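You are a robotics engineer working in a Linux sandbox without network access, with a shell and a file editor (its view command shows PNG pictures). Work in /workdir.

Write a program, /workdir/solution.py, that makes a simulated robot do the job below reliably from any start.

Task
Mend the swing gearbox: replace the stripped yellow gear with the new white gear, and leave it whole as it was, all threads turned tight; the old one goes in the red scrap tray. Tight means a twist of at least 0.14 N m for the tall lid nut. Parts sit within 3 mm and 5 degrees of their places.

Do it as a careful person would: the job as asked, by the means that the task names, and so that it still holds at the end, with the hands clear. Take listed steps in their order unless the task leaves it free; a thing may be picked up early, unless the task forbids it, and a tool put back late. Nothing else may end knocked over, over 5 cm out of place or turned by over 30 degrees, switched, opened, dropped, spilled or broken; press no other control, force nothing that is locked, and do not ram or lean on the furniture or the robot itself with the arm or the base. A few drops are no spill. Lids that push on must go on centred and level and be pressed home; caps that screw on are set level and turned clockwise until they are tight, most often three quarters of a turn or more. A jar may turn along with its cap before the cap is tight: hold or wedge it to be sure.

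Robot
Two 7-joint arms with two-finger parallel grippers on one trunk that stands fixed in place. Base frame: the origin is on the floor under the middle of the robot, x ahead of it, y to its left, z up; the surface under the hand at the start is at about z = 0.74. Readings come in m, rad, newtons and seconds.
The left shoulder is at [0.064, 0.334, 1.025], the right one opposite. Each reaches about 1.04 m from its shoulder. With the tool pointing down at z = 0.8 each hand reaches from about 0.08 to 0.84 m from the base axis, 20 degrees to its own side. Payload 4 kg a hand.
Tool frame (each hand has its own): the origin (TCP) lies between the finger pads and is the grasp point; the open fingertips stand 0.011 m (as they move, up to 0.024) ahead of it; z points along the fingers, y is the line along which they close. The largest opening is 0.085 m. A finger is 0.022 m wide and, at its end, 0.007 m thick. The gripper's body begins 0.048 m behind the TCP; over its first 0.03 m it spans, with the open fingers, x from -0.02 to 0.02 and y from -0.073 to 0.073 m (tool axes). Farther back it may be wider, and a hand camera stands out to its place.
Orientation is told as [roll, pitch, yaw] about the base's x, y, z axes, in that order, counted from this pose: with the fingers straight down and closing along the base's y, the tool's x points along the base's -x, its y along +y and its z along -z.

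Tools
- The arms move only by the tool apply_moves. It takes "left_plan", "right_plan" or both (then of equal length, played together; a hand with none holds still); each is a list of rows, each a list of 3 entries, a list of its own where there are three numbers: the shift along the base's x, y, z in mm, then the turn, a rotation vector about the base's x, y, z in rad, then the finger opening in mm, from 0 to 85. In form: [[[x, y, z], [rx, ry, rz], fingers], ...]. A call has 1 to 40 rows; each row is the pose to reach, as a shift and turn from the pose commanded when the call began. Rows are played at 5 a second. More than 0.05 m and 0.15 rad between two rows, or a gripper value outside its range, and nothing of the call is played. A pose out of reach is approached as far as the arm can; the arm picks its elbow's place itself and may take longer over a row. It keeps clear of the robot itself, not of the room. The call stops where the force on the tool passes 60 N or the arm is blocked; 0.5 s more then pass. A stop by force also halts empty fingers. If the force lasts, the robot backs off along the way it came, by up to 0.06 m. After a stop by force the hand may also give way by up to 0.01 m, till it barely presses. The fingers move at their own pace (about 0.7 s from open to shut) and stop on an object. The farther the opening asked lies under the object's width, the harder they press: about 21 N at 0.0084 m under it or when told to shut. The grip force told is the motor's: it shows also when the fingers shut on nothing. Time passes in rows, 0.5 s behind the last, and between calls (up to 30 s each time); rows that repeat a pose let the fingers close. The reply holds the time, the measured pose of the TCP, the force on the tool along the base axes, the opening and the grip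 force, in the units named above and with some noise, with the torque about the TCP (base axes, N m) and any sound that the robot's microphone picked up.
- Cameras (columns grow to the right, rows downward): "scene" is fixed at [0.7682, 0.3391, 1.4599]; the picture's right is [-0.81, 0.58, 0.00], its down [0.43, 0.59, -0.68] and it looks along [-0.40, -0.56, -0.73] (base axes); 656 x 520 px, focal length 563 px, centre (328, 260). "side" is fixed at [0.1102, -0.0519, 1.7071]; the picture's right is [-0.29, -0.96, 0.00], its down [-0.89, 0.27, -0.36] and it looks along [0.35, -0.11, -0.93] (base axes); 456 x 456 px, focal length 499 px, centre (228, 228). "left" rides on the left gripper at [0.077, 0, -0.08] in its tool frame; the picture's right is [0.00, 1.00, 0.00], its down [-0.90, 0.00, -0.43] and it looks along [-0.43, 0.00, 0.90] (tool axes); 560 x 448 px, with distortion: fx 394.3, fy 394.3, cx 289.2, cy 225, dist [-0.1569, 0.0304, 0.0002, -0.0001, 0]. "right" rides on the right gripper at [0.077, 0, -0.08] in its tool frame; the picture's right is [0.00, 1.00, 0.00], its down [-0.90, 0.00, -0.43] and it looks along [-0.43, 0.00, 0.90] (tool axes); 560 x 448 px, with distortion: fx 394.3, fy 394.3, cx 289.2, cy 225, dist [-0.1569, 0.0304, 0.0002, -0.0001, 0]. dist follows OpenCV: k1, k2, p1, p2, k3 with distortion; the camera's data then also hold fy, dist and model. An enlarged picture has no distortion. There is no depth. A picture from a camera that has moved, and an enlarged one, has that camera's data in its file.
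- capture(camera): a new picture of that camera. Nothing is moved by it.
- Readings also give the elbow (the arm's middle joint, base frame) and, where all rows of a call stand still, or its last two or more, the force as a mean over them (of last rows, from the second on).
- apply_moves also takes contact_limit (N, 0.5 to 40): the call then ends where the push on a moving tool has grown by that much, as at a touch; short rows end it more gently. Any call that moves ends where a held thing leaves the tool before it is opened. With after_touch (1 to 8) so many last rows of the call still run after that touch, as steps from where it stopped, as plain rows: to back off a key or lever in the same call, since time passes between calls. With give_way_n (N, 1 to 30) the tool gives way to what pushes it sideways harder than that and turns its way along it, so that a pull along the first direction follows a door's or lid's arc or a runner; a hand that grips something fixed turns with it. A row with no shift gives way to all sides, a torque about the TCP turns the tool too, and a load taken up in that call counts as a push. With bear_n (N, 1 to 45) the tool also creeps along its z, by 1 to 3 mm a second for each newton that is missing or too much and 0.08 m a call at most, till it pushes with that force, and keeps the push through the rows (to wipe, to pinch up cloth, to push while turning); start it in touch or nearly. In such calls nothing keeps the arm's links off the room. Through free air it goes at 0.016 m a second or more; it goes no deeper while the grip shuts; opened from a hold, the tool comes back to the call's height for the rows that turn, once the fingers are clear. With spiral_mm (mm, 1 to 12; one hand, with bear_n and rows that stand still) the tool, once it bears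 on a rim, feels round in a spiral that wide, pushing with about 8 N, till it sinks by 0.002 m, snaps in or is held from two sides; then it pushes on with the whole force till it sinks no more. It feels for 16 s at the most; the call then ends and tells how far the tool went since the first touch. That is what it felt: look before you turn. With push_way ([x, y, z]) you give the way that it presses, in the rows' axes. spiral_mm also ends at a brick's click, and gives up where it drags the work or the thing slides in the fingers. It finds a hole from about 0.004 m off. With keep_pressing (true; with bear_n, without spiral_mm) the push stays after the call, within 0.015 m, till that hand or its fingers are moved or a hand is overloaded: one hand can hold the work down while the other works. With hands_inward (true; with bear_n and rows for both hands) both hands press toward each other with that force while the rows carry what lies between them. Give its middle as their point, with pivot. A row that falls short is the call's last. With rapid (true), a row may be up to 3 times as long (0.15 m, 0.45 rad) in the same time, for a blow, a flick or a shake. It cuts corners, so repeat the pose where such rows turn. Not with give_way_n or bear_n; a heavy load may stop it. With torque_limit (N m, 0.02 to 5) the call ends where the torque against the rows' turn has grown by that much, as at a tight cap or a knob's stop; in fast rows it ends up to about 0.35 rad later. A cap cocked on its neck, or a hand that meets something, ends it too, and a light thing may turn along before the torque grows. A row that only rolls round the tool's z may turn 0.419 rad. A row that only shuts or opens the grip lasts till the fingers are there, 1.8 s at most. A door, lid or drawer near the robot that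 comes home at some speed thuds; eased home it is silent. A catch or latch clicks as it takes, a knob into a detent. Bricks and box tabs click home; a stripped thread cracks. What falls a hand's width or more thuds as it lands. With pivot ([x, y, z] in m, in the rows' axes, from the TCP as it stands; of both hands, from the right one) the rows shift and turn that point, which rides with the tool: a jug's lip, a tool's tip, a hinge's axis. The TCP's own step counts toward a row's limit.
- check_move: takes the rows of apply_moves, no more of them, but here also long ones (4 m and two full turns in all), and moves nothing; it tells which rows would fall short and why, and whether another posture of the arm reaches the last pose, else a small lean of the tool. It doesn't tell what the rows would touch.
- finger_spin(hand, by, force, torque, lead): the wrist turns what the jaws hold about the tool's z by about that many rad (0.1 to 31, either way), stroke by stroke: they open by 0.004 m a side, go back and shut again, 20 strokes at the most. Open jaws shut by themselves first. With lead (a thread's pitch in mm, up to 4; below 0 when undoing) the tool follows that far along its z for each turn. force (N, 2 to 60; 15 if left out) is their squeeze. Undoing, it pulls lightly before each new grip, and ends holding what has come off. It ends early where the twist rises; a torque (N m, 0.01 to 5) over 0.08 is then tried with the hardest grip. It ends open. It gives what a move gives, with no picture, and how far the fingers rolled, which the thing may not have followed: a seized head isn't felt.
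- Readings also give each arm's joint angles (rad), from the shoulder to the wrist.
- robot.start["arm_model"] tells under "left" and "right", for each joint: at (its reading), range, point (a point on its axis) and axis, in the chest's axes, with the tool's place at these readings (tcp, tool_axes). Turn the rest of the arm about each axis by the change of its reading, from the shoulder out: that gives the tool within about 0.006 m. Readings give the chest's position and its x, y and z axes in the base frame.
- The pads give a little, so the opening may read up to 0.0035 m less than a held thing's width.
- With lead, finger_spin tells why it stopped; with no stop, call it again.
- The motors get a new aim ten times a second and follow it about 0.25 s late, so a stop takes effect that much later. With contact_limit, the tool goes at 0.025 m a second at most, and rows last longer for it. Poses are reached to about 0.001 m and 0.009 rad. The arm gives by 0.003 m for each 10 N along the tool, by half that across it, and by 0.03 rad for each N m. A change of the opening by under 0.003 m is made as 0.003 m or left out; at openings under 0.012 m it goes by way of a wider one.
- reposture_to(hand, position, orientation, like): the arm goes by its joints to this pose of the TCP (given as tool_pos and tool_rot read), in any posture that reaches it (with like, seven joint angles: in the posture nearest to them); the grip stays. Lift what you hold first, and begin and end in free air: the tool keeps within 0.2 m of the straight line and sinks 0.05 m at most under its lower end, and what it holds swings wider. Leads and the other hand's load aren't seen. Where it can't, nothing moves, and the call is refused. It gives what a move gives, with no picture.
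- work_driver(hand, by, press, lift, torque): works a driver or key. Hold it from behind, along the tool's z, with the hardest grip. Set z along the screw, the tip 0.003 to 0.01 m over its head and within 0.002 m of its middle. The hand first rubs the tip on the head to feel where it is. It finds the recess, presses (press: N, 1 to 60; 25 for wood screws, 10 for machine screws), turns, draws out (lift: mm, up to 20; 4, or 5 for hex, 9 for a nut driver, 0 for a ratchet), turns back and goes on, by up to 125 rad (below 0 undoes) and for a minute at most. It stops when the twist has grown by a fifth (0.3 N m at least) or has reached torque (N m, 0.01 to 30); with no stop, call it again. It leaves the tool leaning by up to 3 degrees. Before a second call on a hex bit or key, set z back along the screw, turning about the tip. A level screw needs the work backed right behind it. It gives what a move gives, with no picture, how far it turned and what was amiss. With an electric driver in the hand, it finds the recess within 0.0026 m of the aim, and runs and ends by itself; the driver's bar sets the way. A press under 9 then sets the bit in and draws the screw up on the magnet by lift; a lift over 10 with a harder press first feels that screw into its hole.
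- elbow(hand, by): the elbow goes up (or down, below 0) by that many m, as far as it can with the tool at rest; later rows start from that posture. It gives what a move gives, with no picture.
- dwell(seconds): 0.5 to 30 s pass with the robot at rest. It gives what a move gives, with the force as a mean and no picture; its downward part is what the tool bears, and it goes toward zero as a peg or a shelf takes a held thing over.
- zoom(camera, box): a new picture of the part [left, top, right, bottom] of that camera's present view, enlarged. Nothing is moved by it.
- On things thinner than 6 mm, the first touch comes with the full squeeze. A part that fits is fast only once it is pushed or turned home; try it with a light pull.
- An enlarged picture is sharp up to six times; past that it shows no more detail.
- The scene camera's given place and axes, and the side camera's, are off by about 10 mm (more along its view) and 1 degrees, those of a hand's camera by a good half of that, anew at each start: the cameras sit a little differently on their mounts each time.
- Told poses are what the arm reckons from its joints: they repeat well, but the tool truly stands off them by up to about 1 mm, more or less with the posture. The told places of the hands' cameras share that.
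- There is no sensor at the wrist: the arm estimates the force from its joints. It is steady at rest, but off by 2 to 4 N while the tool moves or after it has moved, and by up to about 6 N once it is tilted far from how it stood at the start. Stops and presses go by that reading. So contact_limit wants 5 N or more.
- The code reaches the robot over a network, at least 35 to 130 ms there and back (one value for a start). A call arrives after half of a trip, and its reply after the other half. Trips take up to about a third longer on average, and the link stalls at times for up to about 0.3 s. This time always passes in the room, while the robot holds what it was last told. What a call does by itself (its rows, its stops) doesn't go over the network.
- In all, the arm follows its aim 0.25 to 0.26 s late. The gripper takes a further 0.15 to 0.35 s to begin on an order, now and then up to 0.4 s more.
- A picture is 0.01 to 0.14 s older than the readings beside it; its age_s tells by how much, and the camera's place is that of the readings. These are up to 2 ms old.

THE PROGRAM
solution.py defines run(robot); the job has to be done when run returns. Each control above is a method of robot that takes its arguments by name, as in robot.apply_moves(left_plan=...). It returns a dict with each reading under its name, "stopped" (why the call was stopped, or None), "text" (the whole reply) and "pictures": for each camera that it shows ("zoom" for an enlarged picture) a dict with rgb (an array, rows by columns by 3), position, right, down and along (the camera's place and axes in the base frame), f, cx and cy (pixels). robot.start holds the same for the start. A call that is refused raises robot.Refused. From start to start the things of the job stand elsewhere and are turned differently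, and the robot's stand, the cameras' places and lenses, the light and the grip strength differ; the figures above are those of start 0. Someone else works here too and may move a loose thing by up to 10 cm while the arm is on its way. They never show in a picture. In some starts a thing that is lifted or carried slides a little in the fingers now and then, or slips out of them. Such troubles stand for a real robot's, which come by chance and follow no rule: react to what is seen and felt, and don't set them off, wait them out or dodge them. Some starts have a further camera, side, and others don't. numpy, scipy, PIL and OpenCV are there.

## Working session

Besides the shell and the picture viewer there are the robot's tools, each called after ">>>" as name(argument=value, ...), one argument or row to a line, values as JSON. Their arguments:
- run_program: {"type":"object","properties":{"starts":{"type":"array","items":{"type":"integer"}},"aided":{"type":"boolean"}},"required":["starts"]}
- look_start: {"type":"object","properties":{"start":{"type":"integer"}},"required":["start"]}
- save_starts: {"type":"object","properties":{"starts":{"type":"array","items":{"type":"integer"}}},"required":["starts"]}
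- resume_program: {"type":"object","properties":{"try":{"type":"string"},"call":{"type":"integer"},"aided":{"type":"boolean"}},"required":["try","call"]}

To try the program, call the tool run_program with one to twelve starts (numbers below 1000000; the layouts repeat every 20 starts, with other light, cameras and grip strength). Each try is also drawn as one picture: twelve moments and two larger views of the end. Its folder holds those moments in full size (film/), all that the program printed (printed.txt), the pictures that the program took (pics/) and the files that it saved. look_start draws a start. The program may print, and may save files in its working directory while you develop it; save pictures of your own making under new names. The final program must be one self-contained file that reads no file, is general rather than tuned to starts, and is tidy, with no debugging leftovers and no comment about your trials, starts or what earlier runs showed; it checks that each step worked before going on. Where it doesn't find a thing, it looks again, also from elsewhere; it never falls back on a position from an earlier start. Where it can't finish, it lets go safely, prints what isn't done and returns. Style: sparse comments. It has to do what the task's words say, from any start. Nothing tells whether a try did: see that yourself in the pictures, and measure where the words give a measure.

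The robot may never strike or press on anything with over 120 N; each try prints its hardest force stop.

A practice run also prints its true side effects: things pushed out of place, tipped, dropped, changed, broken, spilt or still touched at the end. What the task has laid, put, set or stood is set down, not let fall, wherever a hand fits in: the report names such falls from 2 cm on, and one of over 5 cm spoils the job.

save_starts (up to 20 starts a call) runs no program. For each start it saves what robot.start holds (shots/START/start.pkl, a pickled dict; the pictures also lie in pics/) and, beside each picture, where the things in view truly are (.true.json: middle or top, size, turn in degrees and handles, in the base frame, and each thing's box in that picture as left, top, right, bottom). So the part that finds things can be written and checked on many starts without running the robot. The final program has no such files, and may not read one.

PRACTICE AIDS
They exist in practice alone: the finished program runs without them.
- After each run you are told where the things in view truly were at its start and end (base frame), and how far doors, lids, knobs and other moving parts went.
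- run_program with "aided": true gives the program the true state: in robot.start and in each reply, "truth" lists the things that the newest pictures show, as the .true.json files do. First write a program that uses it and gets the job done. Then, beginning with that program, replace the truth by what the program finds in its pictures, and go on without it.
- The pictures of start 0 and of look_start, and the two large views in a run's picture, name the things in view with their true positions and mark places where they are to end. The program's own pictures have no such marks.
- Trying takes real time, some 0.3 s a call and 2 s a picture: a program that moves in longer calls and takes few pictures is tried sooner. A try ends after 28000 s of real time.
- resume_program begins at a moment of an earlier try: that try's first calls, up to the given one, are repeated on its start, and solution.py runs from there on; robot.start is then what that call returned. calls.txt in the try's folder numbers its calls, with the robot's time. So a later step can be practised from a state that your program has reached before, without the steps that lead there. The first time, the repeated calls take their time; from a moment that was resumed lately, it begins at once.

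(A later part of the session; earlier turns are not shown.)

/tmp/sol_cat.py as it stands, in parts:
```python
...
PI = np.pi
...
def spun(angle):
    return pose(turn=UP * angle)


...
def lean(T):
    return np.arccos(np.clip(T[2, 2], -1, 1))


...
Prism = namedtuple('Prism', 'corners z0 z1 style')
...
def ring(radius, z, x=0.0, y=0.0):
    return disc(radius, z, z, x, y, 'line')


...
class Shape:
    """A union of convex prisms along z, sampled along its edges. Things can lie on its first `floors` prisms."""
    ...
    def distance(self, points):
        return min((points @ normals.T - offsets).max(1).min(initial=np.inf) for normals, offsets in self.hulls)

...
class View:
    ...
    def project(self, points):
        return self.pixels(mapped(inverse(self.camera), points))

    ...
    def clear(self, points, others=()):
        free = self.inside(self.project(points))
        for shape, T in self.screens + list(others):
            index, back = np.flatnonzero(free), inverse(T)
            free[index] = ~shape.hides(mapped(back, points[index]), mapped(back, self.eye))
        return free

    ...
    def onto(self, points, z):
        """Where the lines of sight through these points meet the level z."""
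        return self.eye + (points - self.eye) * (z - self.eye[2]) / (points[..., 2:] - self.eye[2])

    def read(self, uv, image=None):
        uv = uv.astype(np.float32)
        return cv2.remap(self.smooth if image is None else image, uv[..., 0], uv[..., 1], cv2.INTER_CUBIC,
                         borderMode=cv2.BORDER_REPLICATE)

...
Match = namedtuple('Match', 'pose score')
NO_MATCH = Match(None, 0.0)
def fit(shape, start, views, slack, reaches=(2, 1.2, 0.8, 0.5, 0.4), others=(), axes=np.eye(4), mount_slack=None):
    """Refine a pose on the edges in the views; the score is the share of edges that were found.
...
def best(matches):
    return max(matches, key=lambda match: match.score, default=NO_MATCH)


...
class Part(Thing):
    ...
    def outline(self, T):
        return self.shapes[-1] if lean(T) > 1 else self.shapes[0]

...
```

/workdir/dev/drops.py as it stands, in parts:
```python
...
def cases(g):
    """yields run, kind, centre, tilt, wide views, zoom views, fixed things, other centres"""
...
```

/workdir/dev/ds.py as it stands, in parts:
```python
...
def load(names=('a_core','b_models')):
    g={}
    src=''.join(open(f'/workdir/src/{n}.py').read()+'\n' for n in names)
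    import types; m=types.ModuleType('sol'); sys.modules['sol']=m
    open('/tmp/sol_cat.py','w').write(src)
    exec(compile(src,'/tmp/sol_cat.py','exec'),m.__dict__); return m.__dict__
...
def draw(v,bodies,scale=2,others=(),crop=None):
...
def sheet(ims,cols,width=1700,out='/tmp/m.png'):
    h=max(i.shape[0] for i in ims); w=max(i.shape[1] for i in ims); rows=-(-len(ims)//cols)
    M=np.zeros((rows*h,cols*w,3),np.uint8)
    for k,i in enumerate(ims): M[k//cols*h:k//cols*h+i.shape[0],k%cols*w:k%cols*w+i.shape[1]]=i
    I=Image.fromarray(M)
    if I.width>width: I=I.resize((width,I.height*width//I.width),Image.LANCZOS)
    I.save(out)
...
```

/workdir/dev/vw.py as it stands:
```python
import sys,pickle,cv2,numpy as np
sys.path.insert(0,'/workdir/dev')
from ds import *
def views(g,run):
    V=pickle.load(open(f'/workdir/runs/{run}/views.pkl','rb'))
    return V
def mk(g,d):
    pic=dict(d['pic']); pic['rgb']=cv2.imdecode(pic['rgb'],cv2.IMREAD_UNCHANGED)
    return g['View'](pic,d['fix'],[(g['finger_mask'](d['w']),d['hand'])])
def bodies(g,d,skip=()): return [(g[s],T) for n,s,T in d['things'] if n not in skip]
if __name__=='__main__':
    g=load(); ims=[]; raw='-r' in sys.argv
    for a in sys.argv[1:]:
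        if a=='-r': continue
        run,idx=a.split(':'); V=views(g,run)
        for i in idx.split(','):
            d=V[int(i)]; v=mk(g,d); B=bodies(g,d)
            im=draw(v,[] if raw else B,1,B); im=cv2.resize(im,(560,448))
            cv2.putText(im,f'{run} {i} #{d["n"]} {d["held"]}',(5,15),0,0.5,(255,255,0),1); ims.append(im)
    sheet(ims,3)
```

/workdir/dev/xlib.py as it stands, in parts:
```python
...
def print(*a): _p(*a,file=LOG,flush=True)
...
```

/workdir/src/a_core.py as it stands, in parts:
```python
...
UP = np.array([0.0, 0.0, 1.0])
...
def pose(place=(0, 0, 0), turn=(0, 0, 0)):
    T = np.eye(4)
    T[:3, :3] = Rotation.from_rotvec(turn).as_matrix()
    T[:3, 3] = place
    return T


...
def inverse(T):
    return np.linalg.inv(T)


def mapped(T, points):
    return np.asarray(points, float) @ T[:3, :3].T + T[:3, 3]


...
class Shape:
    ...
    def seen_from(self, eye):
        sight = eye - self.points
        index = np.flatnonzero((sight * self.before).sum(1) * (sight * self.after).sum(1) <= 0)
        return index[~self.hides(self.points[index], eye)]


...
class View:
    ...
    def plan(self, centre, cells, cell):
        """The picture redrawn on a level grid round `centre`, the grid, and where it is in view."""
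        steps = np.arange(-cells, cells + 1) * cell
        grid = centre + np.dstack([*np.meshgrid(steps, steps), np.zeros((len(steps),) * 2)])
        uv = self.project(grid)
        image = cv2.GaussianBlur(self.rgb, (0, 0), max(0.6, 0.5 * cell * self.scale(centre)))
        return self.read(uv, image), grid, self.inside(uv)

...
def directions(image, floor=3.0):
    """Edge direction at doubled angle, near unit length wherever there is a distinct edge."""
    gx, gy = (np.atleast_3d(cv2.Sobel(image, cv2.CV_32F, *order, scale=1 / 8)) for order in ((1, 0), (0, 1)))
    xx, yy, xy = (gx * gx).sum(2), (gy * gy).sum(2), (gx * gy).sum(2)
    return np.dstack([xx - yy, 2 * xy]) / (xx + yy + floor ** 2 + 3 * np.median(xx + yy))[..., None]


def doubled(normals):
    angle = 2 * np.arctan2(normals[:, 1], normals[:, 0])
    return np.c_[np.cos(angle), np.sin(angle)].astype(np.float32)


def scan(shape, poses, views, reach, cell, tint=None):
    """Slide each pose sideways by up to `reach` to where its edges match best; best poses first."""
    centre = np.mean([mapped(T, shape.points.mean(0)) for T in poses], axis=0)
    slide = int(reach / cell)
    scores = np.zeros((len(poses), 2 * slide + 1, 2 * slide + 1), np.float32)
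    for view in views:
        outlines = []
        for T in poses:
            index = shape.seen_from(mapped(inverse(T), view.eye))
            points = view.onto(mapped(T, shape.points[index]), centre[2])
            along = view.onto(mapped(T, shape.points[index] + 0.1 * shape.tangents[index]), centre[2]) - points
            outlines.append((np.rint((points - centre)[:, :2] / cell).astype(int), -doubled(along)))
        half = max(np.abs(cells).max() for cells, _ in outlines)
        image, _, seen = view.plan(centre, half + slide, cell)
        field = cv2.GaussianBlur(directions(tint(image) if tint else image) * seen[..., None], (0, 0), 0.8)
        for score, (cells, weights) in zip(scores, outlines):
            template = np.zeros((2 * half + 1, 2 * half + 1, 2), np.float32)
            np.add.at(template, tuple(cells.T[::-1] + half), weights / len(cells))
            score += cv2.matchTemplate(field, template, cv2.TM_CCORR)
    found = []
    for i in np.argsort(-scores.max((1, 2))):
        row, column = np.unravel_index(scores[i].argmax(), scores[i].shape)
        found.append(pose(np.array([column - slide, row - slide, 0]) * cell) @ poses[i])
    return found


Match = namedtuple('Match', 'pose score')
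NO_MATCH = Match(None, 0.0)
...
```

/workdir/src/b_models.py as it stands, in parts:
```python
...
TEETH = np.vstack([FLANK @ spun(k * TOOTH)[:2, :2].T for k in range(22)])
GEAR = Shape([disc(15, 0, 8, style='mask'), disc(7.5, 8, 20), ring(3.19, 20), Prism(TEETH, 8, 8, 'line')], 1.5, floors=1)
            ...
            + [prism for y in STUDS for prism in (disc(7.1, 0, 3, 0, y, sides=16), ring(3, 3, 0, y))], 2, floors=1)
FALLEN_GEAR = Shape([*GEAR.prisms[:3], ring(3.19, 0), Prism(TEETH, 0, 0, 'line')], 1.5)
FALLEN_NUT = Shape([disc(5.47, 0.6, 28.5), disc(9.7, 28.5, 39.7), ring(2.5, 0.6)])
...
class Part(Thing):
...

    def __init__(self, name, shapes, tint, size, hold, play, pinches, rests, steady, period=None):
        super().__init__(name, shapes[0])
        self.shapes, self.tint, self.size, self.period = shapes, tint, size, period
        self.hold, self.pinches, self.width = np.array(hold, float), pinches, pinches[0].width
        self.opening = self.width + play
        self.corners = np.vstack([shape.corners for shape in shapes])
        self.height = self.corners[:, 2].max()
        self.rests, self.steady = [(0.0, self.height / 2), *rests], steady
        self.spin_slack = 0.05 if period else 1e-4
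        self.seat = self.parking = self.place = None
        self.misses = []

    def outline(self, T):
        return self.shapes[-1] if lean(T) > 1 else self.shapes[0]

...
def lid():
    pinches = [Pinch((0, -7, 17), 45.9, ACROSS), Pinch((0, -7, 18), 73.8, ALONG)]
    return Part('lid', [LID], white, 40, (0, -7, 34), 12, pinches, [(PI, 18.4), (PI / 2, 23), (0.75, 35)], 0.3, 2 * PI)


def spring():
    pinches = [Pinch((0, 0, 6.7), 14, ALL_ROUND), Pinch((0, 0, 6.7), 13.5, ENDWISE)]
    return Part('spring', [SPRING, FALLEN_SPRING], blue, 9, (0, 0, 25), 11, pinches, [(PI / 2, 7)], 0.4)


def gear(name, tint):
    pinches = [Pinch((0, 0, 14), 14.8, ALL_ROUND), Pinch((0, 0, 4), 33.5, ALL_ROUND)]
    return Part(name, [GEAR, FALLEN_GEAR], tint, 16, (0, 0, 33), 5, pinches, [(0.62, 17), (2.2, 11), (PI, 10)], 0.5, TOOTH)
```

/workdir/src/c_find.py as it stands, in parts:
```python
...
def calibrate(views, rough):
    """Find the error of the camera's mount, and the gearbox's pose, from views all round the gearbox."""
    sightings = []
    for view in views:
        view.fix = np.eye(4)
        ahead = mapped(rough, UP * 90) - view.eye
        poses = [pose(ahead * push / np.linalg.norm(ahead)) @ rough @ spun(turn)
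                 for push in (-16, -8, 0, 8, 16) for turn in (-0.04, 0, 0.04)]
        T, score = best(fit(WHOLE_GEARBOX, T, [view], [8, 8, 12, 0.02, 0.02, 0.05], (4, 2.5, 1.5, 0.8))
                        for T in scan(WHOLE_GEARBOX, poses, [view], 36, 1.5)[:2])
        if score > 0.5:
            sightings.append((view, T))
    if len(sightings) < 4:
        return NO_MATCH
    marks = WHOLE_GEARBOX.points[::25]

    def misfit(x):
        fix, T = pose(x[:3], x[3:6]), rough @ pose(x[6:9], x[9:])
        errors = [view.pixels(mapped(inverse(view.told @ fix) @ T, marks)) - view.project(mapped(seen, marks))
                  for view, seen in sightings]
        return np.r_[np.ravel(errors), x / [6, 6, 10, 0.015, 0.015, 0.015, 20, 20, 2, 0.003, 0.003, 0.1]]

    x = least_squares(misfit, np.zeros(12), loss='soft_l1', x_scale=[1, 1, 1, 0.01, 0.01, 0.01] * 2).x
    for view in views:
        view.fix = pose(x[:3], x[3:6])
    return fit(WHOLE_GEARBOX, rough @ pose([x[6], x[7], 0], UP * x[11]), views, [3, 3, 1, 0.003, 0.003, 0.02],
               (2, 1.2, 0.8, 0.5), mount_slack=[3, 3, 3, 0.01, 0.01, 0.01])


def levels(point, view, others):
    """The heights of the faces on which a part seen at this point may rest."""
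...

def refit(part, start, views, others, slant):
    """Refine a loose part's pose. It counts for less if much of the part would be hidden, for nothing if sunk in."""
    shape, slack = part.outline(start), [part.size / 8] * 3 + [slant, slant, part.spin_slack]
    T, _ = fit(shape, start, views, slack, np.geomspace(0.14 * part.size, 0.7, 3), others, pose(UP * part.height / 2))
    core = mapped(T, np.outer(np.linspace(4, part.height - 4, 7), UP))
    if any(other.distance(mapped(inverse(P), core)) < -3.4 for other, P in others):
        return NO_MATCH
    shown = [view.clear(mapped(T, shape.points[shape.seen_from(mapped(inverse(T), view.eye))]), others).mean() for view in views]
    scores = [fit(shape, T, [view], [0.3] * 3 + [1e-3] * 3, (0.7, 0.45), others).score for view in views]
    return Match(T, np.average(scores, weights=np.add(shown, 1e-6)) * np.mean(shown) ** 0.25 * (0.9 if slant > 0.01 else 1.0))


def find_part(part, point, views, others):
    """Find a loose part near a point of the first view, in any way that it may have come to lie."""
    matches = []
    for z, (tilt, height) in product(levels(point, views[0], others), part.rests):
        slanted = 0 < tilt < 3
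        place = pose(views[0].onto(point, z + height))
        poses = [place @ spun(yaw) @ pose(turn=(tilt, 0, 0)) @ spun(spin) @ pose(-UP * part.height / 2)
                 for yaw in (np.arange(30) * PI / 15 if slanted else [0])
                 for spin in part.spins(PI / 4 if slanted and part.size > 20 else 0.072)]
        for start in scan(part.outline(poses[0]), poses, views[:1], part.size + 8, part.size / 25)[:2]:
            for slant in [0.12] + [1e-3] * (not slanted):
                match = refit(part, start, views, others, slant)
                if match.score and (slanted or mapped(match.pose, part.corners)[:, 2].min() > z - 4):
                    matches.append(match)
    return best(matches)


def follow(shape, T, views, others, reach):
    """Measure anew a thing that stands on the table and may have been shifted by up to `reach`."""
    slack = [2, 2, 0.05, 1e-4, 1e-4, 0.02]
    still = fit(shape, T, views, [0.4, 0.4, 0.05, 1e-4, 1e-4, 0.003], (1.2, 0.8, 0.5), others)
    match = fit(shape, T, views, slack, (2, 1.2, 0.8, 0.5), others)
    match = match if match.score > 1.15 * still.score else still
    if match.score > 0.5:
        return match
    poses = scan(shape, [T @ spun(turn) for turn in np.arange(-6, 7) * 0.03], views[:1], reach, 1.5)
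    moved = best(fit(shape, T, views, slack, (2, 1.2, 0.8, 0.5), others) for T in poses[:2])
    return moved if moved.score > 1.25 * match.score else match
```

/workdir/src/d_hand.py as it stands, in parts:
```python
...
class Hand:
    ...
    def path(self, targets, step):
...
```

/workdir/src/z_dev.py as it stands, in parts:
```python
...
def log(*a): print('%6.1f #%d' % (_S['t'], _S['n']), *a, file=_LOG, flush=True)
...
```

```bash
cd /workdir; cat > dev/mkcases.py <<'E'
"""collects test cases for the loose-part finder into /tmp/cases.pkl (plain data)"""
import sys,glob,re; sys.path.insert(0,'/workdir/dev')
from vw import *
g=load(('a_core','b_models','c_find'))
KEY={'new white gear':'new','stripped yellow gear':'old','gearbox lid':'lid','tall lid nut':'nut','blue swing knob':'knob','clutch spring':'spring'}
NAME={'new gear':'new','old gear':'old','lid':'lid','lid nut':'nut','knob':'knob','spring':'spring'}
C=[]
for f in sorted(glob.glob('/workdir/runs/026_*/index.pkl')):
    run=f.split('/')[-2]; V=views(g,run); I=pickle.load(open(f,'rb'))
    fixed=[(s,T) for n,s,T in V[-1]['things'] if n in('gearbox','board','tray')]
    Z={}
    for t,k,i in I:
        if k=='zoom': Z.setdefault((t['name'],tuple(t['centre']),t['tilt']),[]).append(i)
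    for (name,c,tilt),idx in Z.items():
        z=[V[i] for i in idx]
        first,pair=(z[:1],z[1:]) if len(z)==3 else (z[:1],z[:2])
        C.append(dict(id=run[2]+':'+run[9:],kind=KEY[name],c=np.array(c)*1000,tilt=tilt,far=first,near=pair,others=fixed))
for d in sorted(glob.glob('/workdir/runs/03[0-9]_*')+glob.glob('/workdir/runs/04*')):
    run=d.split('/')[-1]; L=open(d+'/log.txt').read().split('\n'); V=None; start=None; drop=False
    for l in L:
        if 'left the tool' in l: drop=True
        m=re.match(r'\s*[\d.]+ #(\d+) seek (.*)',l)
        if m: start=int(m.group(1)); kind=NAME[m.group(2).strip()]
        end=re.match(r'\s*[\d.]+ #(\d+)\s+-> seek',l)
        if start and (end or l is L[-1]):
            n1=int(end.group(1)) if end else 99999
            V=V or views(g,run); Z=[v for v in V if start<v['n']<=n1 and 'dist' not in v['pic']]
            tr=[t for v in Z for t in (v['truth'] or []) if KEY.get(t['name'])==kind and t.get('centre')]
            if tr and drop:
                known=[T[:3,3] for n,s,T in Z[0]['things'] if n=='lid nut']
                if kind=='nut': tr=[t for t in tr if all(np.hypot(*(np.array(t['centre'][:2])*1000-k[:2]))>6 for k in known)]
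                if tr:
                    c=np.array(tr[-1]['centre'])*1000
                    ok=[v for v in Z if (lambda w: (np.abs(w.project(c[None])[0]-[280,224])<[170,140]).all())(mk(g,v))]
                    dist=lambda v: np.linalg.norm(np.array(v['pic']['position'])*1000-c)
                    near=[v for v in ok if dist(v)<310]; far=[v for v in ok if dist(v)>=310]
                    if len(near)>=2: C.append(dict(id=run[1:3]+':'+run[9:]+'#%d'%start,kind=kind,c=c,tilt=tr[-1]['tilt'],far=far[:1],near=near[:3],others=[(s,T) for n,s,T in Z[0]['things']]))
            start=None; drop=False
pickle.dump(C,open('/tmp/cases.pkl','wb'))
from collections import Counter
print(len(C),Counter(c['kind'] for c in C))
for c in C:
    if c['id'][0]!='6': print(c['id'],c['kind'],c['c'],c['tilt'],len(c['far']),len(c['near']))
E
python3 dev/mkcases.py
```

```text
107 Counter({'nut': 33, 'lid': 18, 'new': 15, 'spring': 14, 'knob': 14, 'old': 13})
30:49#154 nut [407. -26. 772.] 0 1 3
30:55#204 spring [343.  10. 758.] 0 1 3
34:0#93 nut [405.  -1. 772.] 0 1 3
34:0#136 nut [404.  -1. 772.] 0 1 3
34:0#242 lid [356.  26. 770.] 0 1 3
34:0#316 old [ 398. -157.  805.] 90 1 3
34:11#51 knob [301.  53. 764.] 0 1 3
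34:11#140 nut [410.  19. 772.] 0 1 3
34:11#184 nut [417.  77. 772.] 0 0 3
34:11#258 nut [ 390. -206.  825.] 0 0 3
34:11#306 lid [368. -48. 770.] 3 1 3
34:11#361 spring [294.   1. 758.] 0 0 3
34:11#435 new [ 390. -150.  802.] 0 0 3
34:13#53 new [ 281. -160.  750.] 0 1 3
34:13#106 knob [301. 142. 764.] 0 0 3
34:13#176 nut [ 390. -108.  825.] 0 0 3
34:13#290 spring [ 390. -150.  818.] 0 0 3
34:13#330 old [ 390. -150.  802.] 0 0 3
34:13#415 lid [ 399. -159.  831.] 49 1 3
34:16#53 new [ 276. -149.  750.] 0 1 3
34:16#226 spring [ 390. -150.  818.] 0 0 3
34:16#326 lid [359.  79. 770.] 0 1 3
34:6#181 lid [ 390. -156.  817.] 0 1 3
34:6#406 nut [ 390. -108.  825.] 0 0 3
34:9#212 lid [345.  52. 770.] 0 1 3
34:9#365 nut [426.  57. 773.] 12 1 3
34:9#557 knob [ 390. -150.  853.] 0 0 3
```

```bash
cd /workdir; cat > dev/t20.py <<'E'
"""finder test: t20.py kinds|all [ids] ; prints only poor results unless ids are given"""
import sys,time,os; sys.path.insert(0,'/workdir/dev')
from vw import *
from multiprocessing import Pool
cv2.setNumThreads(1)
g=load(('a_core','b_models','c_find'))
P={'new':g['gear']('n',g['white']),'old':g['gear']('o',g['yellow']),'nut':g['nut'](),'knob':g['knob'](),'lid':g['lid'](),'spring':g['spring']()}
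C=pickle.load(open('/tmp/cases.pkl','rb'))
kinds=sys.argv[1].split(','); ids=sys.argv[2].split(',') if len(sys.argv)>2 else None
C=[c for c in C if (kinds==['all'] or c['kind'] in kinds) and (not ids or c['id'] in ids)]
def one(c):
    rng=np.random.default_rng(0); p=P[c['kind']]; t=time.time()
    others=[(g[s],T) for s,T in c['others']]
    box=[T for s,T in c['others'] if s=='GEARBOX'][0]
    others.append((g['ROOM'],g['pose'](box[:3,3])))
    far=[mk(g,d) for d in c['far']]; near=[mk(g,d) for d in c['near']]
    mid=lambda m: g['mapped'](m.pose,[0,0,p.height/2]) if m.pose is not None else np.zeros(3)
    tilt=lambda m: np.degrees(g['lean'](m.pose)) if m.pose is not None else -1
    m1=g['NO_MATCH']; pt=c['c']+np.r_[rng.normal(size=2)*2,0]
    if far:
        m1=g['find_part'](p,far[0].onto(c['c']+np.r_[rng.normal(size=2)*p.size/5,0],755.),far,others)
        if m1.pose is not None: pt=mid(m1)
    t1=time.time()
    m=g['find_part'](p,pt,near,others)
    if m1.pose is not None: m=g['best']([m,g['refit'](p,m1.pose,near,others,0.12)])
    err=np.linalg.norm(mid(m)-c['c']); dt=abs(tilt(m)-c['tilt'])
    if c['kind']=='spring': dt=min(dt,abs(180-tilt(m)-c['tilt']))
    good=err<4 and dt<12
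    s='%s %s %s t%d z%.0f: far %.2f t%.0f %s | near %.2f t%.0f %s %.0f+%.0fs'%('ok ' if good else 'BAD',c['id'],c['kind'],c['tilt'],c['c'][2],m1.score,tilt(m1),(mid(m1)-c['c']).round().astype(int),m.score,tilt(m),(mid(m)-c['c']).round(1),t1-t,time.time()-t1)
    ims=[]
    if (not good or ids) and m.pose is not None:
        for v in near[:2]:
            im=draw(v,[(p.outline(m.pose),m.pose)],2,others,280); cv2.putText(im,f'{c["id"]} t{c["tilt"]} {m.score:.2f}',(2,14),0,.5,(0,255,0),1); ims.append(im)
    return good,m1.score,m.score,s,ims,time.time()-t
with Pool(2) as pool: R=pool.map(one,C,1)
for good,s1,s2,s,ims,t in R:
    if ids or not good or s2<0.42 or 0<s1<0.25: print(s)
print('good',sum(r[0] for r in R),'of',len(R),'sure',sum(r[0] and r[2]>0.42 for r in R),'wrong&sure',sum(not r[0] and r[2]>0.42 for r in R),'mean time %.1f'%np.mean([r[5] for r in R]))
ims=[i for r in R for i in r[4]]
if ims: sheet(ims[:24],6,1700)
E
export OMP_NUM_THREADS=1 OPENBLAS_NUM_THREADS=1; time python3 dev/t20.py all
```

```text
BAD 6:11 lid t43 z790: far 0.35 t42 [ -3   9 -11] | near 0.38 t43 [ 0.1  6.2 -5.4] 6+7s
BAD 6:11 nut t81 z756: far 0.31 t83 [22  1 43] | near 0.44 t81 [21.5  7.3 40.9] 1+2s
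BAD 6:12 lid t0 z770: far 0.86 t0 [1 8 1] | near 0.83 t0 [1.6 7.6 1. ] 6+6s
BAD 6:12 knob t90 z762: far 0.43 t90 [ 3 13  2] | near 0.47 t90 [ 3.2 13.3  1.4] 1+1s
BAD 6:13 lid t3 z769: far 0.65 t3 [ 1  7 -1] | near 0.70 t3 [1.4 6.1 0. ] 3+4s
BAD 6:13 knob t90 z750: far 0.38 t91 [0 0 1] | near 0.48 t90 [ 2.2 12.7  0.5] 0+1s
BAD 6:14 spring t90 z754: far 0.40 t89 [ 1  3 -8] | near 0.40 t93 [ 1.8  3.1 -7.2] 0+1s
BAD 6:14 lid t0 z770: far 0.83 t0 [-1  7 -1] | near 0.82 t0 [-1.4  7.1 -0.3] 6+7s
ok  6:14 nut t81 z756: far 0.40 t86 [-18  -7   0] | near 0.39 t84 [ 1.1  0.7 -0.4] 1+1s
BAD 6:15 lid t0 z770: far 0.84 t0 [-3  8  0] | near 0.78 t0 [-2.4  7.7  0.7] 6+7s
BAD 6:16 lid t0 z770: far 0.81 t0 [ 1  7 -1] | near 0.76 t0 [0.9 6.7 0.5] 6+7s
BAD 6:2 lid t9 z771: far 0.71 t9 [0 9 0] | near 0.72 t9 [-0.1  7.9  0.7] 3+3s
BAD 6:2 nut t9 z761: far 0.45 t5 [-8  4 -1] | near 0.31 t6 [-10.5  -1.2   0.1] 0+1s
BAD 6:3 lid t48 z830: far 0.27 t177 [-13 -33 -25] | near 0.28 t83 [-64.6   4.4 -69.8] 7+10s
BAD 6:3 nut t13 z773: far 0.31 t0 [ 2  2 -4] | near 0.26 t0 [ 2.7  1.7 -3.7] 1+1s
BAD 6:5 lid t38 z827: far 0.74 t38 [-3  7 -6] | near 0.65 t38 [-3.3  5.9 -3.2] 8+10s
BAD 6:5 old t0 z802: far 0.28 t37 [ 10 -16   3] | near 0.19 t125 [  7.3 -32.1  -3.1] 3+4s
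BAD 6:6 lid t168 z758: far 0.69 t169 [7 2 1] | near 0.62 t168 [7.3 0.8 2.5] 3+4s
ok  6:6 nut t83 z749: far 0.51 t81 [ 0  1 -1] | near 0.36 t81 [0.6 1.  0. ] 0+1s
ok  6:6 nut t14 z773: far 0.49 t8 [1 3 0] | near 0.35 t10 [ 0.5  2.2 -0.4] 1+1s
ok  6:6 knob t180 z764: far 0.47 t177 [0 2 1] | near 0.41 t178 [-0.5  2.5  1.5] 1+1s
ok  6:6 spring t90 z758: far 0.44 t89 [1 1 1] | near 0.40 t88 [0.6 1.8 0.3] 0+1s
BAD 6:7 lid t0 z770: far 0.81 t0 [-1  8  0] | near 0.71 t0 [-0.8  8.1  1.1] 7+8s
BAD 6:9 lid t180 z758: far 0.83 t179 [-8  0 -1] | near 0.86 t180 [6.6 1.3 0.9] 3+4s
BAD 34:0#242 lid t0 z770: far 0.88 t0 [-1  8  1] | near 0.80 t0 [-1.   8.1  0.9] 7+10s
BAD 34:0#316 old t90 z805: far 0.35 t35 [ -6 -14  -2] | near 0.20 t34 [-10.7 -16.1   1.1] 3+4s
BAD 34:11#258 nut t0 z825: far 0.00 t-1 [-390  206 -825] | near 0.20 t86 [-22.5   5.6 -68.7] 0+2s
BAD 34:11#306 lid t3 z770: far 0.66 t3 [ 1  7 -3] | near 0.66 t3 [1.2 7.8 0.4] 3+5s
BAD 34:11#435 new t0 z802: far 0.00 t-1 [-390  150 -802] | near 0.31 t0 [ 1.   3.2 -3.5] 0+5s
BAD 34:13#176 nut t0 z825: far 0.00 t-1 [-390  108 -825] | near 0.24 t84 [-15.7 -11.9 -69.7] 0+2s
BAD 34:13#290 spring t0 z818: far 0.00 t-1 [-390  150 -818] | near 0.25 t89 [  1.4  18.1 -22.4] 0+2s
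BAD 34:13#330 old t0 z802: far 0.00 t-1 [-390  150 -802] | near 0.36 t122 [ -7.9  41.6 -40.8] 0+6s
BAD 34:13#415 lid t49 z831: far 0.48 t84 [-22 -37 -21] | near 0.16 t43 [-2.6  6.6 -6.4] 12+9s
BAD 34:16#226 spring t0 z818: far 0.00 t-1 [-390  150 -818] | near 0.26 t91 [ -1.   19.6 -21.9] 0+2s
BAD 34:16#326 lid t0 z770: far 0.79 t0 [ 1  7 -1] | near 0.74 t0 [1.2 7.3 0.1] 4+7s
BAD 34:6#181 lid t0 z817: far 0.55 t0 [ 0 -6 -2] | near 0.47 t0 [ 0.  -6.7 -0.4] 10+15s
BAD 34:6#406 nut t0 z825: far 0.00 t-1 [-390  108 -825] | near 0.20 t84 [-16.  -16.1 -77.5] 0+3s
BAD 34:9#212 lid t0 z770: far 0.80 t0 [ 4  6 -1] | near 0.78 t0 [3.7 5.7 1.2] 5+8s
ok  34:9#365 nut t12 z773: far 0.49 t0 [3 2 0] | near 0.39 t0 [ 3.1  2.  -0.7] 1+2s
BAD 34:9#557 knob t0 z853: far 0.00 t-1 [-390  150 -853] | near 0.32 t0 [ -0.7   0.1 -12.2] 0+3s
good 73 of 107 sure 67 wrong&sure 18 mean time 4.4
real	3m55.943s
user	7m42.978s
sys	0m1.091s
```

```bash
cd /workdir; cp -r src /tmp/src_035; cp -r src dev/src_035; python3 - <<'E'
import re
def sub(f,a,b,n=1):
    s=open(f).read(); assert s.count(a)>=1,(f,a); 
    if n==1: assert s.count(a)==1,(f,a,s.count(a))
    open(f,'w').write(s.replace(a,b))
f='src/a_core.py'; s=open(f).read()
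i,j=s.index('def scan('),s.index('Match = namedtuple')
s=s[:i]+'''def scan(shape, poses, views, reach, cell, tint=None, rises=(0,)):
    """Slide each pose sideways by up to `reach`, at any of the `rises`, to where its edges match best; best poses first."""
    centre = np.mean([mapped(T, shape.points.mean(0)) for T in poses], axis=0)
    slide, plans, found = int(reach / cell), [], []
    for view in views:
        outlines = []
        for T in poses:
            index = shape.seen_from(mapped(inverse(T), view.eye))
            points = view.onto(mapped(T, shape.points[index]), centre[2])
            along = view.onto(mapped(T, shape.points[index] + 0.1 * shape.tangents[index]), centre[2]) - points
            outlines.append((np.rint((points - centre)[:, :2] / cell).astype(int), -doubled(along)))
        half = max(np.abs(cells).max() for cells, _ in outlines)
        drifts = np.rint((view.onto(centre + np.outer(rises, UP), centre[2]) - centre)[:, :2] / cell).astype(int)
        image, _, seen = view.plan(centre, half + slide + np.abs(drifts).max(), cell)
        field = cv2.GaussianBlur(directions(tint(image) if tint else image) * seen[..., None], (0, 0), 0.8)
        plans.append((field, outlines, half, drifts + np.abs(drifts).max()))
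    for i, T in enumerate(poses):
        scores = np.zeros((len(rises), 2 * slide + 1, 2 * slide + 1), np.float32)
        for field, outlines, half, corners in plans:
            cells, weights = outlines[i]
            template = np.zeros((2 * half + 1, 2 * half + 1, 2), np.float32)
            np.add.at(template, tuple(cells.T[::-1] + half), weights / len(cells))
            match = cv2.matchTemplate(field, template, cv2.TM_CCORR)
            scores += [match[y:y + 2 * slide + 1, x:x + 2 * slide + 1] for x, y in corners]
        layer, row, column = np.unravel_index(scores.argmax(), scores.shape)
        found.append((scores.max(), pose([(column - slide) * cell, (row - slide) * cell, rises[layer]]) @ T))
    return [T for _, T in sorted(found, key=lambda hit: -hit[0])]


'''+s[j:]
open(f,'w').write(s)
E
grep -n "height / 2" src/*.py
```

```text
src/b_models.py:110:        self.rests, self.steady = [(0.0, self.height / 2), *rests], steady
src/b_models.py:123:        return mapped(self.pose, UP * self.height / 2)
src/c_find.py:100:    T, _ = fit(shape, start, views, slack, np.geomspace(0.14 * part.size, 0.7, 3), others, pose(UP * part.height / 2))
src/c_find.py:115:        poses = [place @ spun(yaw) @ pose(turn=(tilt, 0, 0)) @ spun(spin) @ pose(-UP * part.height / 2)
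src/e_job.py:140:        views = self.close_views(part, mapped(seat, UP * part.height / 2) + UP * 5)
src/e_job.py:156:        point = mapped(guess.pose, UP * part.height / 2)
src/e_job.py:338:                    T = placed(T, spot + UP * height - mapped(T @ part.local, UP * part.height / 2) * [1, 1, 0])
```

```bash
cd /workdir; cat > dev/ed.py <<'E'
def sub(f,a,b,n=1):
    f='/workdir/'+f; s=open(f).read(); assert s.count(a)>=1,(f,a)
    if n==1: assert s.count(a)==1,(f,a,s.count(a))
    open(f,'w').write(s.replace(a,b))
def between(f,a,b,new):
    f='/workdir/'+f; s=open(f).read(); i=s.index(a); j=s.index(b,i) if b else len(s)
    open(f,'w').write(s[:i]+new+s[j:])
E
python3 - <<'E'
import sys; sys.path.insert(0,'/workdir/dev')
from ed import *
f='src/b_models.py'
sub(f,"        self.rests, self.steady = [(0.0, self.height / 2), *rests], steady\n",
"        self.centre = np.r_[self.hold[:2], self.height / 2]\n        self.rests, self.steady = [(0.0, self.height / 2), *rests], steady\n")
sub(f,"mapped(self.pose, UP * self.height / 2)","mapped(self.pose, self.centre)")
sub(f,"return self.shapes[-1] if lean(T) > 1 else self.shapes[0]","return self.shapes[min(int(lean(T)), len(self.shapes) - 1)]")
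sub(f,"FALLEN_GEAR = Shape(","""GEAR_ON_EDGE = Shape([*GEAR.prisms, Prism(TEETH, 0, 0, 'line'), ring(3.19, 0)], 1.5)
FALLEN_GEAR = Shape(""")
sub(f,"[GEAR, FALLEN_GEAR]","[GEAR, GEAR_ON_EDGE, FALLEN_GEAR]")
f='src/e_job.py'
sub(f,"mapped(seat, UP * part.height / 2)","mapped(seat, part.centre)")
sub(f,"mapped(guess.pose, UP * part.height / 2)","mapped(guess.pose, part.centre)")
sub(f,"mapped(T @ part.local, UP * part.height / 2)","mapped(T @ part.local, part.centre)")
f='src/c_find.py'
between(f,"def refit(","def follow(",'''def refit(part, start, views, others, slant):
    """Refine a loose part's pose. It counts for less if much of the part would be hidden, for nothing if sunk in."""
    shape, slack = part.outline(start), [part.size / 8] * 3 + [slant, slant, part.spin_slack]
    T, _ = fit(shape, start, views, slack, np.geomspace(0.14 * part.size, 0.7, 3), others, pose(part.centre))
    core = mapped(T, np.outer(np.linspace(part.hollow + 4, part.height - 4, 7), UP))
    if any(other.distance(mapped(inverse(P), core)) < -3.4 for other, P in others):
        return NO_MATCH
    shown = [view.clear(mapped(T, shape.points[shape.seen_from(mapped(inverse(T), view.eye))]), others).mean() for view in views]
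    scores = [fit(shape, T, [view], [0.3] * 3 + [1e-3] * 3, (0.7, 0.45), others).score for view in views]
    return Match(T, np.average(scores, weights=np.add(shown, 1e-6)) * np.mean(shown) ** 0.25 * (0.9 if slant > 0.01 else 1.0))


def tilted(part, middle, tilt):
    """The poses of a part with this middle and tilt."""
    count = max(1, round(30 * np.sin(tilt)))
    spins = part.spins(0.072 if count == 1 else min(PI / 12, (part.period or 0) / 2))
    return [pose(middle) @ spun(yaw) @ pose(turn=(tilt, 0, 0)) @ spun(spin - yaw) @ pose(-part.centre)
            for yaw in np.arange(count) * 2 * PI / count for spin in spins]


def find_lying(part, point, views, others):
    """Find a loose part that lies on a level face near a point of the first view."""
    matches = []
    for z, (tilt, height) in product(levels(point, views[0], others), part.rests):
        slanted, poses = 0 < tilt < 3, tilted(part, views[0].onto(point, z + height), tilt)
        for start in scan(part.outline(poses[0]), poses, views[:1], part.size + 8, part.size / 25)[:2]:
            for slant in [0.12] + [1e-3] * (not slanted):
                match = refit(part, start, views, others, slant)
                if match.score and (slanted or mapped(match.pose, part.corners)[:, 2].min() > z - 4):
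                    matches.append(match)
    return best(matches)


def find_propped(part, point, views, others):
    """Find a loose part that leans or hangs in any way, from several views."""
    matches = []
    for z, tilt in product(levels(point, views[0], others), np.linspace(0, PI, 16)):
        poses = tilted(part, views[0].onto(point, z + part.size + 2), tilt)
        start = scan(part.outline(poses[0]), poses, views, 28, part.size / 25, rises=np.arange(-12, 13, 2))[0]
        matches.append(refit(part, start, views, others, 0.12))
    return best(matches)


def find_part(part, point, views, others):
    match = find_lying(part, point, views, others)
    return best([match, find_propped(part, point, views, others)]) if len(views) > 1 and match.score < 0.5 else match


''')
f='src/b_models.py'
sub(f,"steady, period=None):","steady, period=None, hollow=0):")
sub(f,"self.shapes, self.tint, self.size, self.period = shapes, tint, size, period","self.shapes, self.tint, self.size, self.period, self.hollow = shapes, tint, size, period, hollow")
sub(f,"(0.75, 35)], 0.3, 2 * PI)","(0.75, 35)], 0.3, 2 * PI, 27)")
sub('dev/t20.py',"g['mapped'](m.pose,[0,0,p.height/2])","g['mapped'](m.pose,p.centre)")
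E
export OMP_NUM_THREADS=1 OPENBLAS_NUM_THREADS=1; time python3 dev/t20.py knob,nut,spring,old,new
```

```text
BAD 6:11 nut t81 z756: far 0.31 t83 [22  1 43] | near 0.42 t99 [43.5 19.3 11.1] 1+9s
BAD 6:12 spring t0 z758: far 0.52 t5 [1 1 0] | near 0.66 t177 [0.6 0.2 4.6] 0+7s
BAD 6:13 knob t90 z750: far 0.39 t92 [0 0 1] | near 0.48 t90 [ 2.2 12.7  0.5] 0+3s
BAD 6:2 nut t9 z761: far 0.45 t5 [-8  4 -1] | near 0.38 t8 [-7.2  2.2  8.4] 0+4s
ok  6:3 nut t13 z773: far 0.31 t0 [ 2  2 -4] | near 0.41 t13 [-2.   0.3 -3.1] 0+6s
BAD 6:5 old t0 z802: far 0.33 t37 [  9 -16   3] | near 0.28 t95 [ 12.2 -30.3   9.2] 1+13s
ok  6:6 nut t83 z749: far 0.51 t81 [ 0  1 -1] | near 0.37 t82 [ 0.4  1.  -0.2] 0+3s
BAD 6:6 nut t14 z773: far 0.49 t8 [1 3 0] | near 0.37 t14 [ 0.8  4.3 -3.3] 1+7s
ok  6:6 knob t180 z764: far 0.47 t177 [0 2 1] | near 0.42 t178 [-0.4  2.5  1.8] 0+5s
BAD 34:0#316 old t90 z805: far 0.29 t35 [ -9 -14   1] | near 0.51 t84 [-31.9   1.2 -39.4] 1+19s
BAD 34:11#258 nut t0 z825: far 0.00 t-1 [-390  206 -825] | near 0.20 t86 [-22.5   5.6 -68.7] 0+9s
BAD 34:11#361 spring t0 z758: far 0.00 t-1 [-294   -1 -758] | near 0.66 t179 [-0.3  1.1  5.4] 0+11s
BAD 34:13#176 nut t0 z825: far 0.00 t-1 [-390  108 -825] | near 0.23 t82 [-17.8  15.2 -69.1] 0+14s
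BAD 34:6#406 nut t0 z825: far 0.00 t-1 [-390  108 -825] | near 0.25 t1 [0.1 1.  7.8] 0+24s
good 78 of 89 sure 75 wrong&sure 4 mean time 5.3
real	4m5.654s
user	7m45.911s
sys	0m0.776s
```

View /tmp/m.png

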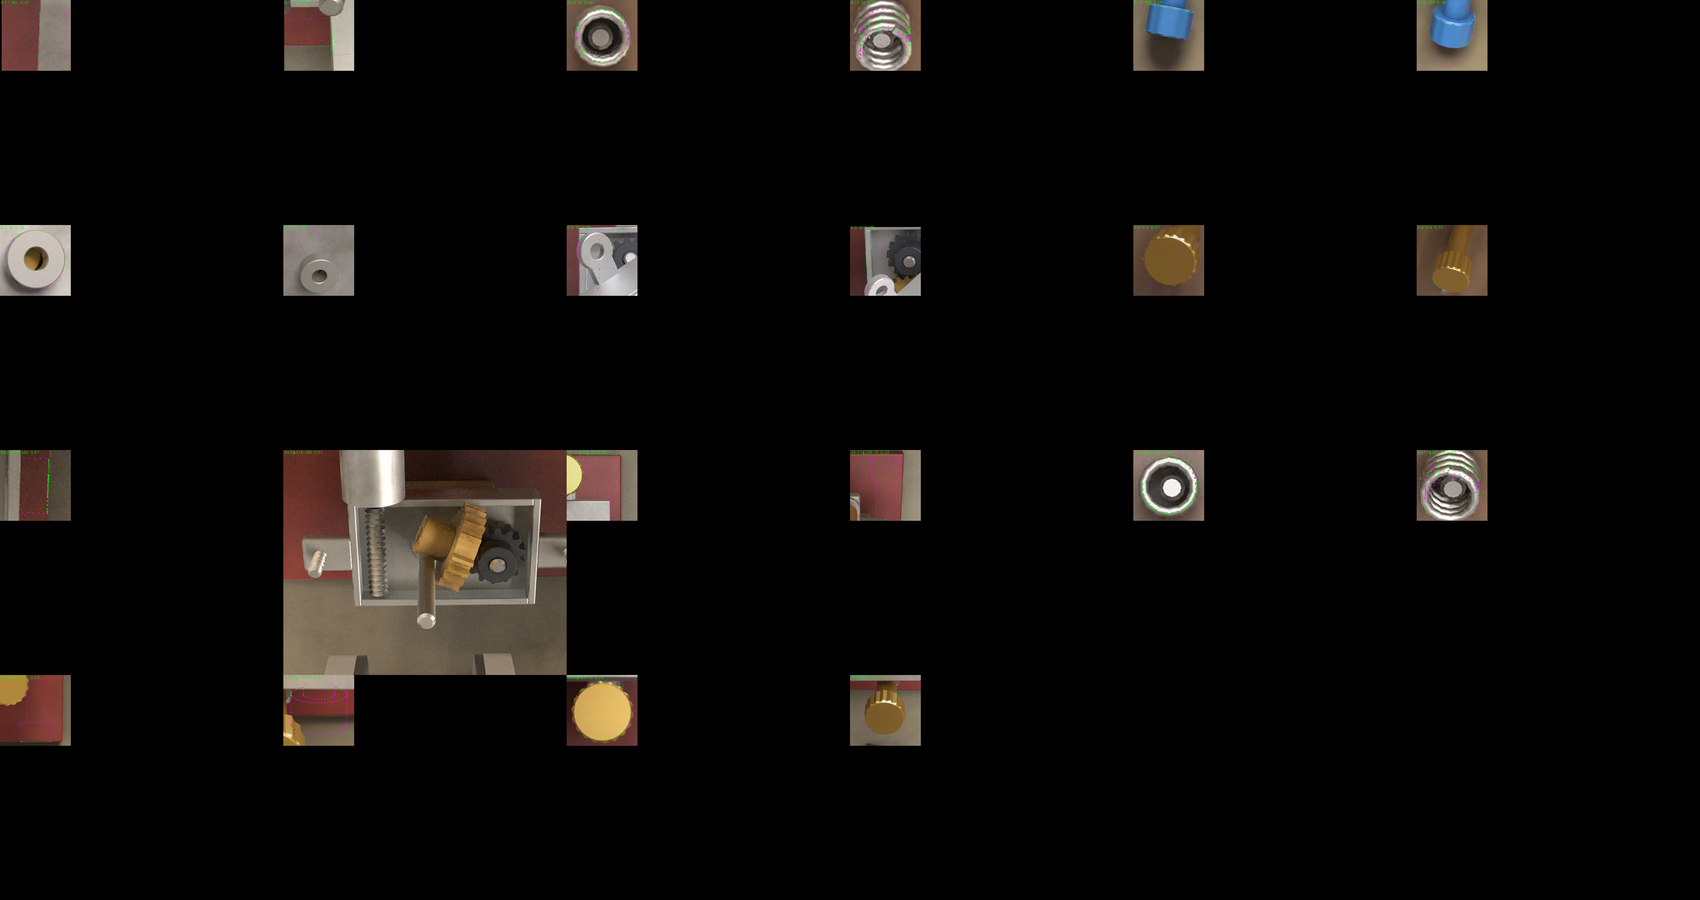

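```bash
cd /workdir; cat > dev/t21.py <<'E'
import sys,glob; sys.path.insert(0,'/workdir/dev')
from vw import *
g=load(('a_core','b_models','c_find')); mapped=g['mapped']
P={'new gear':g['gear']('n',g['white']),'old gear':g['gear']('o',g['yellow']),'lid nut':g['nut'](),'knob':g['knob'](),'lid':g['lid'](),'spring':g['spring']()}
S={}
for d in sorted(glob.glob('/workdir/runs/03[35]_*')):
    run=d.split('/')[-1]; V=views(g,run); per={}
    for dd in V[20::2]:
        if dd['held']: continue
        v=mk(g,dd)
        for k,(n,s,T) in enumerate(dd['things']):
            o=[(g[s2],T2) for j,(n2,s2,T2) in enumerate(dd['things']) if j!=k]
            if n in P:
                p=P[n]; pts=mapped(T,p.centre+(p.shape.points[::5]-p.centre)*[.6,.6,.85]); c=v.clear(pts,[x for x,(n2,_,_) in zip(o,[t for j,t in enumerate(dd['things']) if j!=k])])
            elif n=='board': pts=mapped(T,[(x,y,12) for x in(-40,-30,30,40) for y in (-50,-20,20,50)]); c=v.clear(pts,o)
            elif n=='gearbox': pts=mapped(T,[(x,y,8) for x in(-30,40,60,100) for y in (-60,-50)]); c=v.clear(pts,o)
            else: continue
            if n=='gearbox':
                tp=mapped(T,[(x,y,0) for x in(-70,-50) for y in (-60,0,60)]); tc=v.clear(tp,o)
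                if tc.any(): rgb=v.read(v.project(tp[tc])[None])[0]; per.setdefault('table',[]).append(rgb)
            if c.mean()>.4: per.setdefault(n,[]).append(v.read(v.project(pts[c])[None])[0])
    for n,l in per.items(): S.setdefault(n,[]).append(np.vstack(l))
ref={'y':(.52,.36,.12),'b':(.18,.33,.49),'g':(.345,.335,.32)}
for n,l in S.items():
    ch=[(x+2)/(x+2).sum(1,keepdims=True) for x in l]; med=np.array([np.median(c,0) for c in ch])
    print('%-9s'%n,med.mean(0),med.std(0),{k:[np.percentile([(np.linalg.norm(c-r,axis=1)<t).mean() for c in ch],[0,50,100]).round(2).tolist() for t in (.13,)] for k,r in ref.items()})
E
OMP_NUM_THREADS=1 python3 dev/t21.py
```

```text
board     [0.421 0.326 0.253] [0.016 0.003 0.014] {'y': [[0.0, 0.0, 0.66]], 'b': [[0.0, 0.0, 0.05]], 'g': [[0.02, 0.99, 1.0]]}
new gear  [0.347 0.335 0.319] [0.012 0.002 0.011] {'y': [[0.0, 0.0, 0.0]], 'b': [[0.0, 0.0, 0.0]], 'g': [[1.0, 1.0, 1.0]]}
table     [0.374 0.341 0.285] [0.012 0.003 0.011] {'y': [[0.0, 0.0, 0.0]], 'b': [[0.0, 0.0, 0.0]], 'g': [[1.0, 1.0, 1.0]]}
gearbox   [0.494 0.266 0.24 ] [0.018 0.005 0.014] {'y': [[0.0, 0.0, 0.11]], 'b': [[0.0, 0.0, 0.0]], 'g': [[0.0, 0.1, 0.38]]}
knob      [0.2   0.33  0.469] [0.014 0.006 0.017] {'y': [[0.0, 0.0, 0.0]], 'b': [[0.85, 1.0, 1.0]], 'g': [[0.0, 0.01, 0.47]]}
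lid nut   [0.5  0.35 0.15] [0.018 0.006 0.013] {'y': [[0.79, 0.94, 0.98]], 'b': [[0.0, 0.0, 0.0]], 'g': [[0.02, 0.05, 0.18]]}
lid       [0.35  0.334 0.315] [0.012 0.002 0.011] {'y': [[0.0, 0.0, 0.01]], 'b': [[0.0, 0.0, 0.01]], 'g': [[0.97, 1.0, 1.0]]}
spring    [0.356 0.334 0.31 ] [0.013 0.002 0.012] {'y': [[0.0, 0.0, 0.0]], 'b': [[0.0, 0.0, 0.0]], 'g': [[0.98, 1.0, 1.0]]}
old gear  [0.469 0.348 0.179] [0.033 0.006 0.036] {'y': [[0.41, 0.92, 0.99]], 'b': [[0.0, 0.0, 0.0]], 'g': [[0.0, 0.03, 0.58]]}
```

```bash
cd /workdir; python3 - <<'E'
import sys; sys.path.insert(0,'/workdir/dev')
from ed import *
f='src/c_find.py'
between(f,"def refit(","def tilted(",'''def credit(part, T, views, others):
    """How well the views bear out a pose of a loose part: by its edges, its colour, and how much of it would show."""
    core = mapped(T, np.outer(np.linspace(part.hollow + 4, part.height - 4, 7), UP))
    if any(other.distance(mapped(inverse(P), core)) < -3.4 for other, P in others):
        return 0.0
    shape, edges, colour, shown = part.outline(T), [], [], []
    inner = mapped(T, part.centre + (shape.points[::3] - part.centre) * [0.7, 0.7, 0.85])
    for view in views:
        rgb, clear = view.read(view.project(inner)[None])[0], view.clear(inner, others)
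        colour.append(np.average(part.paint(rgb) > 0.11 * rgb.sum(1), weights=clear + 1e-6))
        edges.append(fit(shape, T, [view], [0.3] * 3 + [1e-3] * 3, (0.7, 0.45), others).score)
        shown.append(clear.mean() + 1e-6)
    return np.average(edges, weights=shown) * min(1, np.average(colour, weights=shown) + 0.15) * np.mean(shown) ** 0.25


def refit(part, start, views, others, slant):
    """Refine a loose part's pose, letting it lean by about `slant`."""
    slack = [part.size / 8] * 3 + [slant, slant, part.spin_slack]
    T, _ = fit(part.outline(start), start, views, slack, np.geomspace(0.14 * part.size, 0.7, 3), others, pose(part.centre))
    return Match(T, credit(part, T, views, others) * (0.9 if slant > 0.01 else 1.0))


''')
sub(f,"np.linspace(0, PI, 16)):","np.arange(0.2, max(part.rests)[0], 0.21)):")
sub(f,"if match.score and (slanted or mapped(match.pose, part.corners)[:, 2].min() > z - 4):","if slanted or mapped(match.pose, part.corners)[:, 2].min() > z - 4:")
f='src/b_models.py'
sub(f,"        self.centre = np.r_","        self.paint = paint or tint\n        self.centre = np.r_")
sub(f,"period=None, hollow=0):","period=None, hollow=0, paint=None):")
sub(f,"[(PI / 2, 7)], 0.4)","[(PI / 2, 7)], 0.4, paint=white)")
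sub('dev/t20.py',"im=draw(v,[(p.outline(m.pose),m.pose)],2,others,280);","im=cv2.resize(draw(v,[(p.outline(m.pose),m.pose)],2,others,280),(280,280));")
sub('dev/t20.py',"C=[c for c in C if (kinds","C=[c for c in C if c['far'] and c['id']+c['kind'] not in ('6:5old','6:2nut') and (kinds")
E
export OMP_NUM_THREADS=1 OPENBLAS_NUM_THREADS=1; time python3 dev/t20.py knob,nut,spring,old,new
```

```text
BAD 6:11 nut t81 z756: far 0.04 t83 [22  1 43] | near 0.11 t157 [ -6.7 -25.1  40.1] 1+8s
ok  6:14 nut t81 z756: far 0.11 t84 [ -4 -11  -1] | near 0.31 t84 [ 1.7  0.9 -0.3] 0+6s
BAD 6:16 spring t0 z758: far 0.52 t0 [-1 -1  0] | near 0.57 t12 [-0.9  0.3 -1.3] 0+3s
ok  6:3 nut t13 z773: far 0.32 t0 [ 2  2 -4] | near 0.39 t13 [-2.  -0.1 -2.5] 1+6s
ok  6:6 nut t83 z749: far 0.51 t81 [ 0  1 -1] | near 0.38 t82 [ 0.4  1.  -0.2] 0+3s
BAD 6:6 nut t14 z773: far 0.49 t8 [1 3 0] | near 0.37 t14 [ 0.8  4.3 -3.3] 1+6s
ok  6:6 knob t180 z764: far 0.47 t177 [0 2 1] | near 0.41 t178 [-0.4  2.5  1.8] 0+6s
BAD 34:0#316 old t90 z805: far 0.11 t35 [ -9 -14   1] | near 0.13 t127 [ -9.7 -12.7  -4.9] 1+18s
good 71 of 75 sure 67 wrong&sure 1 mean time 3.3
real	2m3.692s
user	4m4.372s
sys	0m0.515s
```

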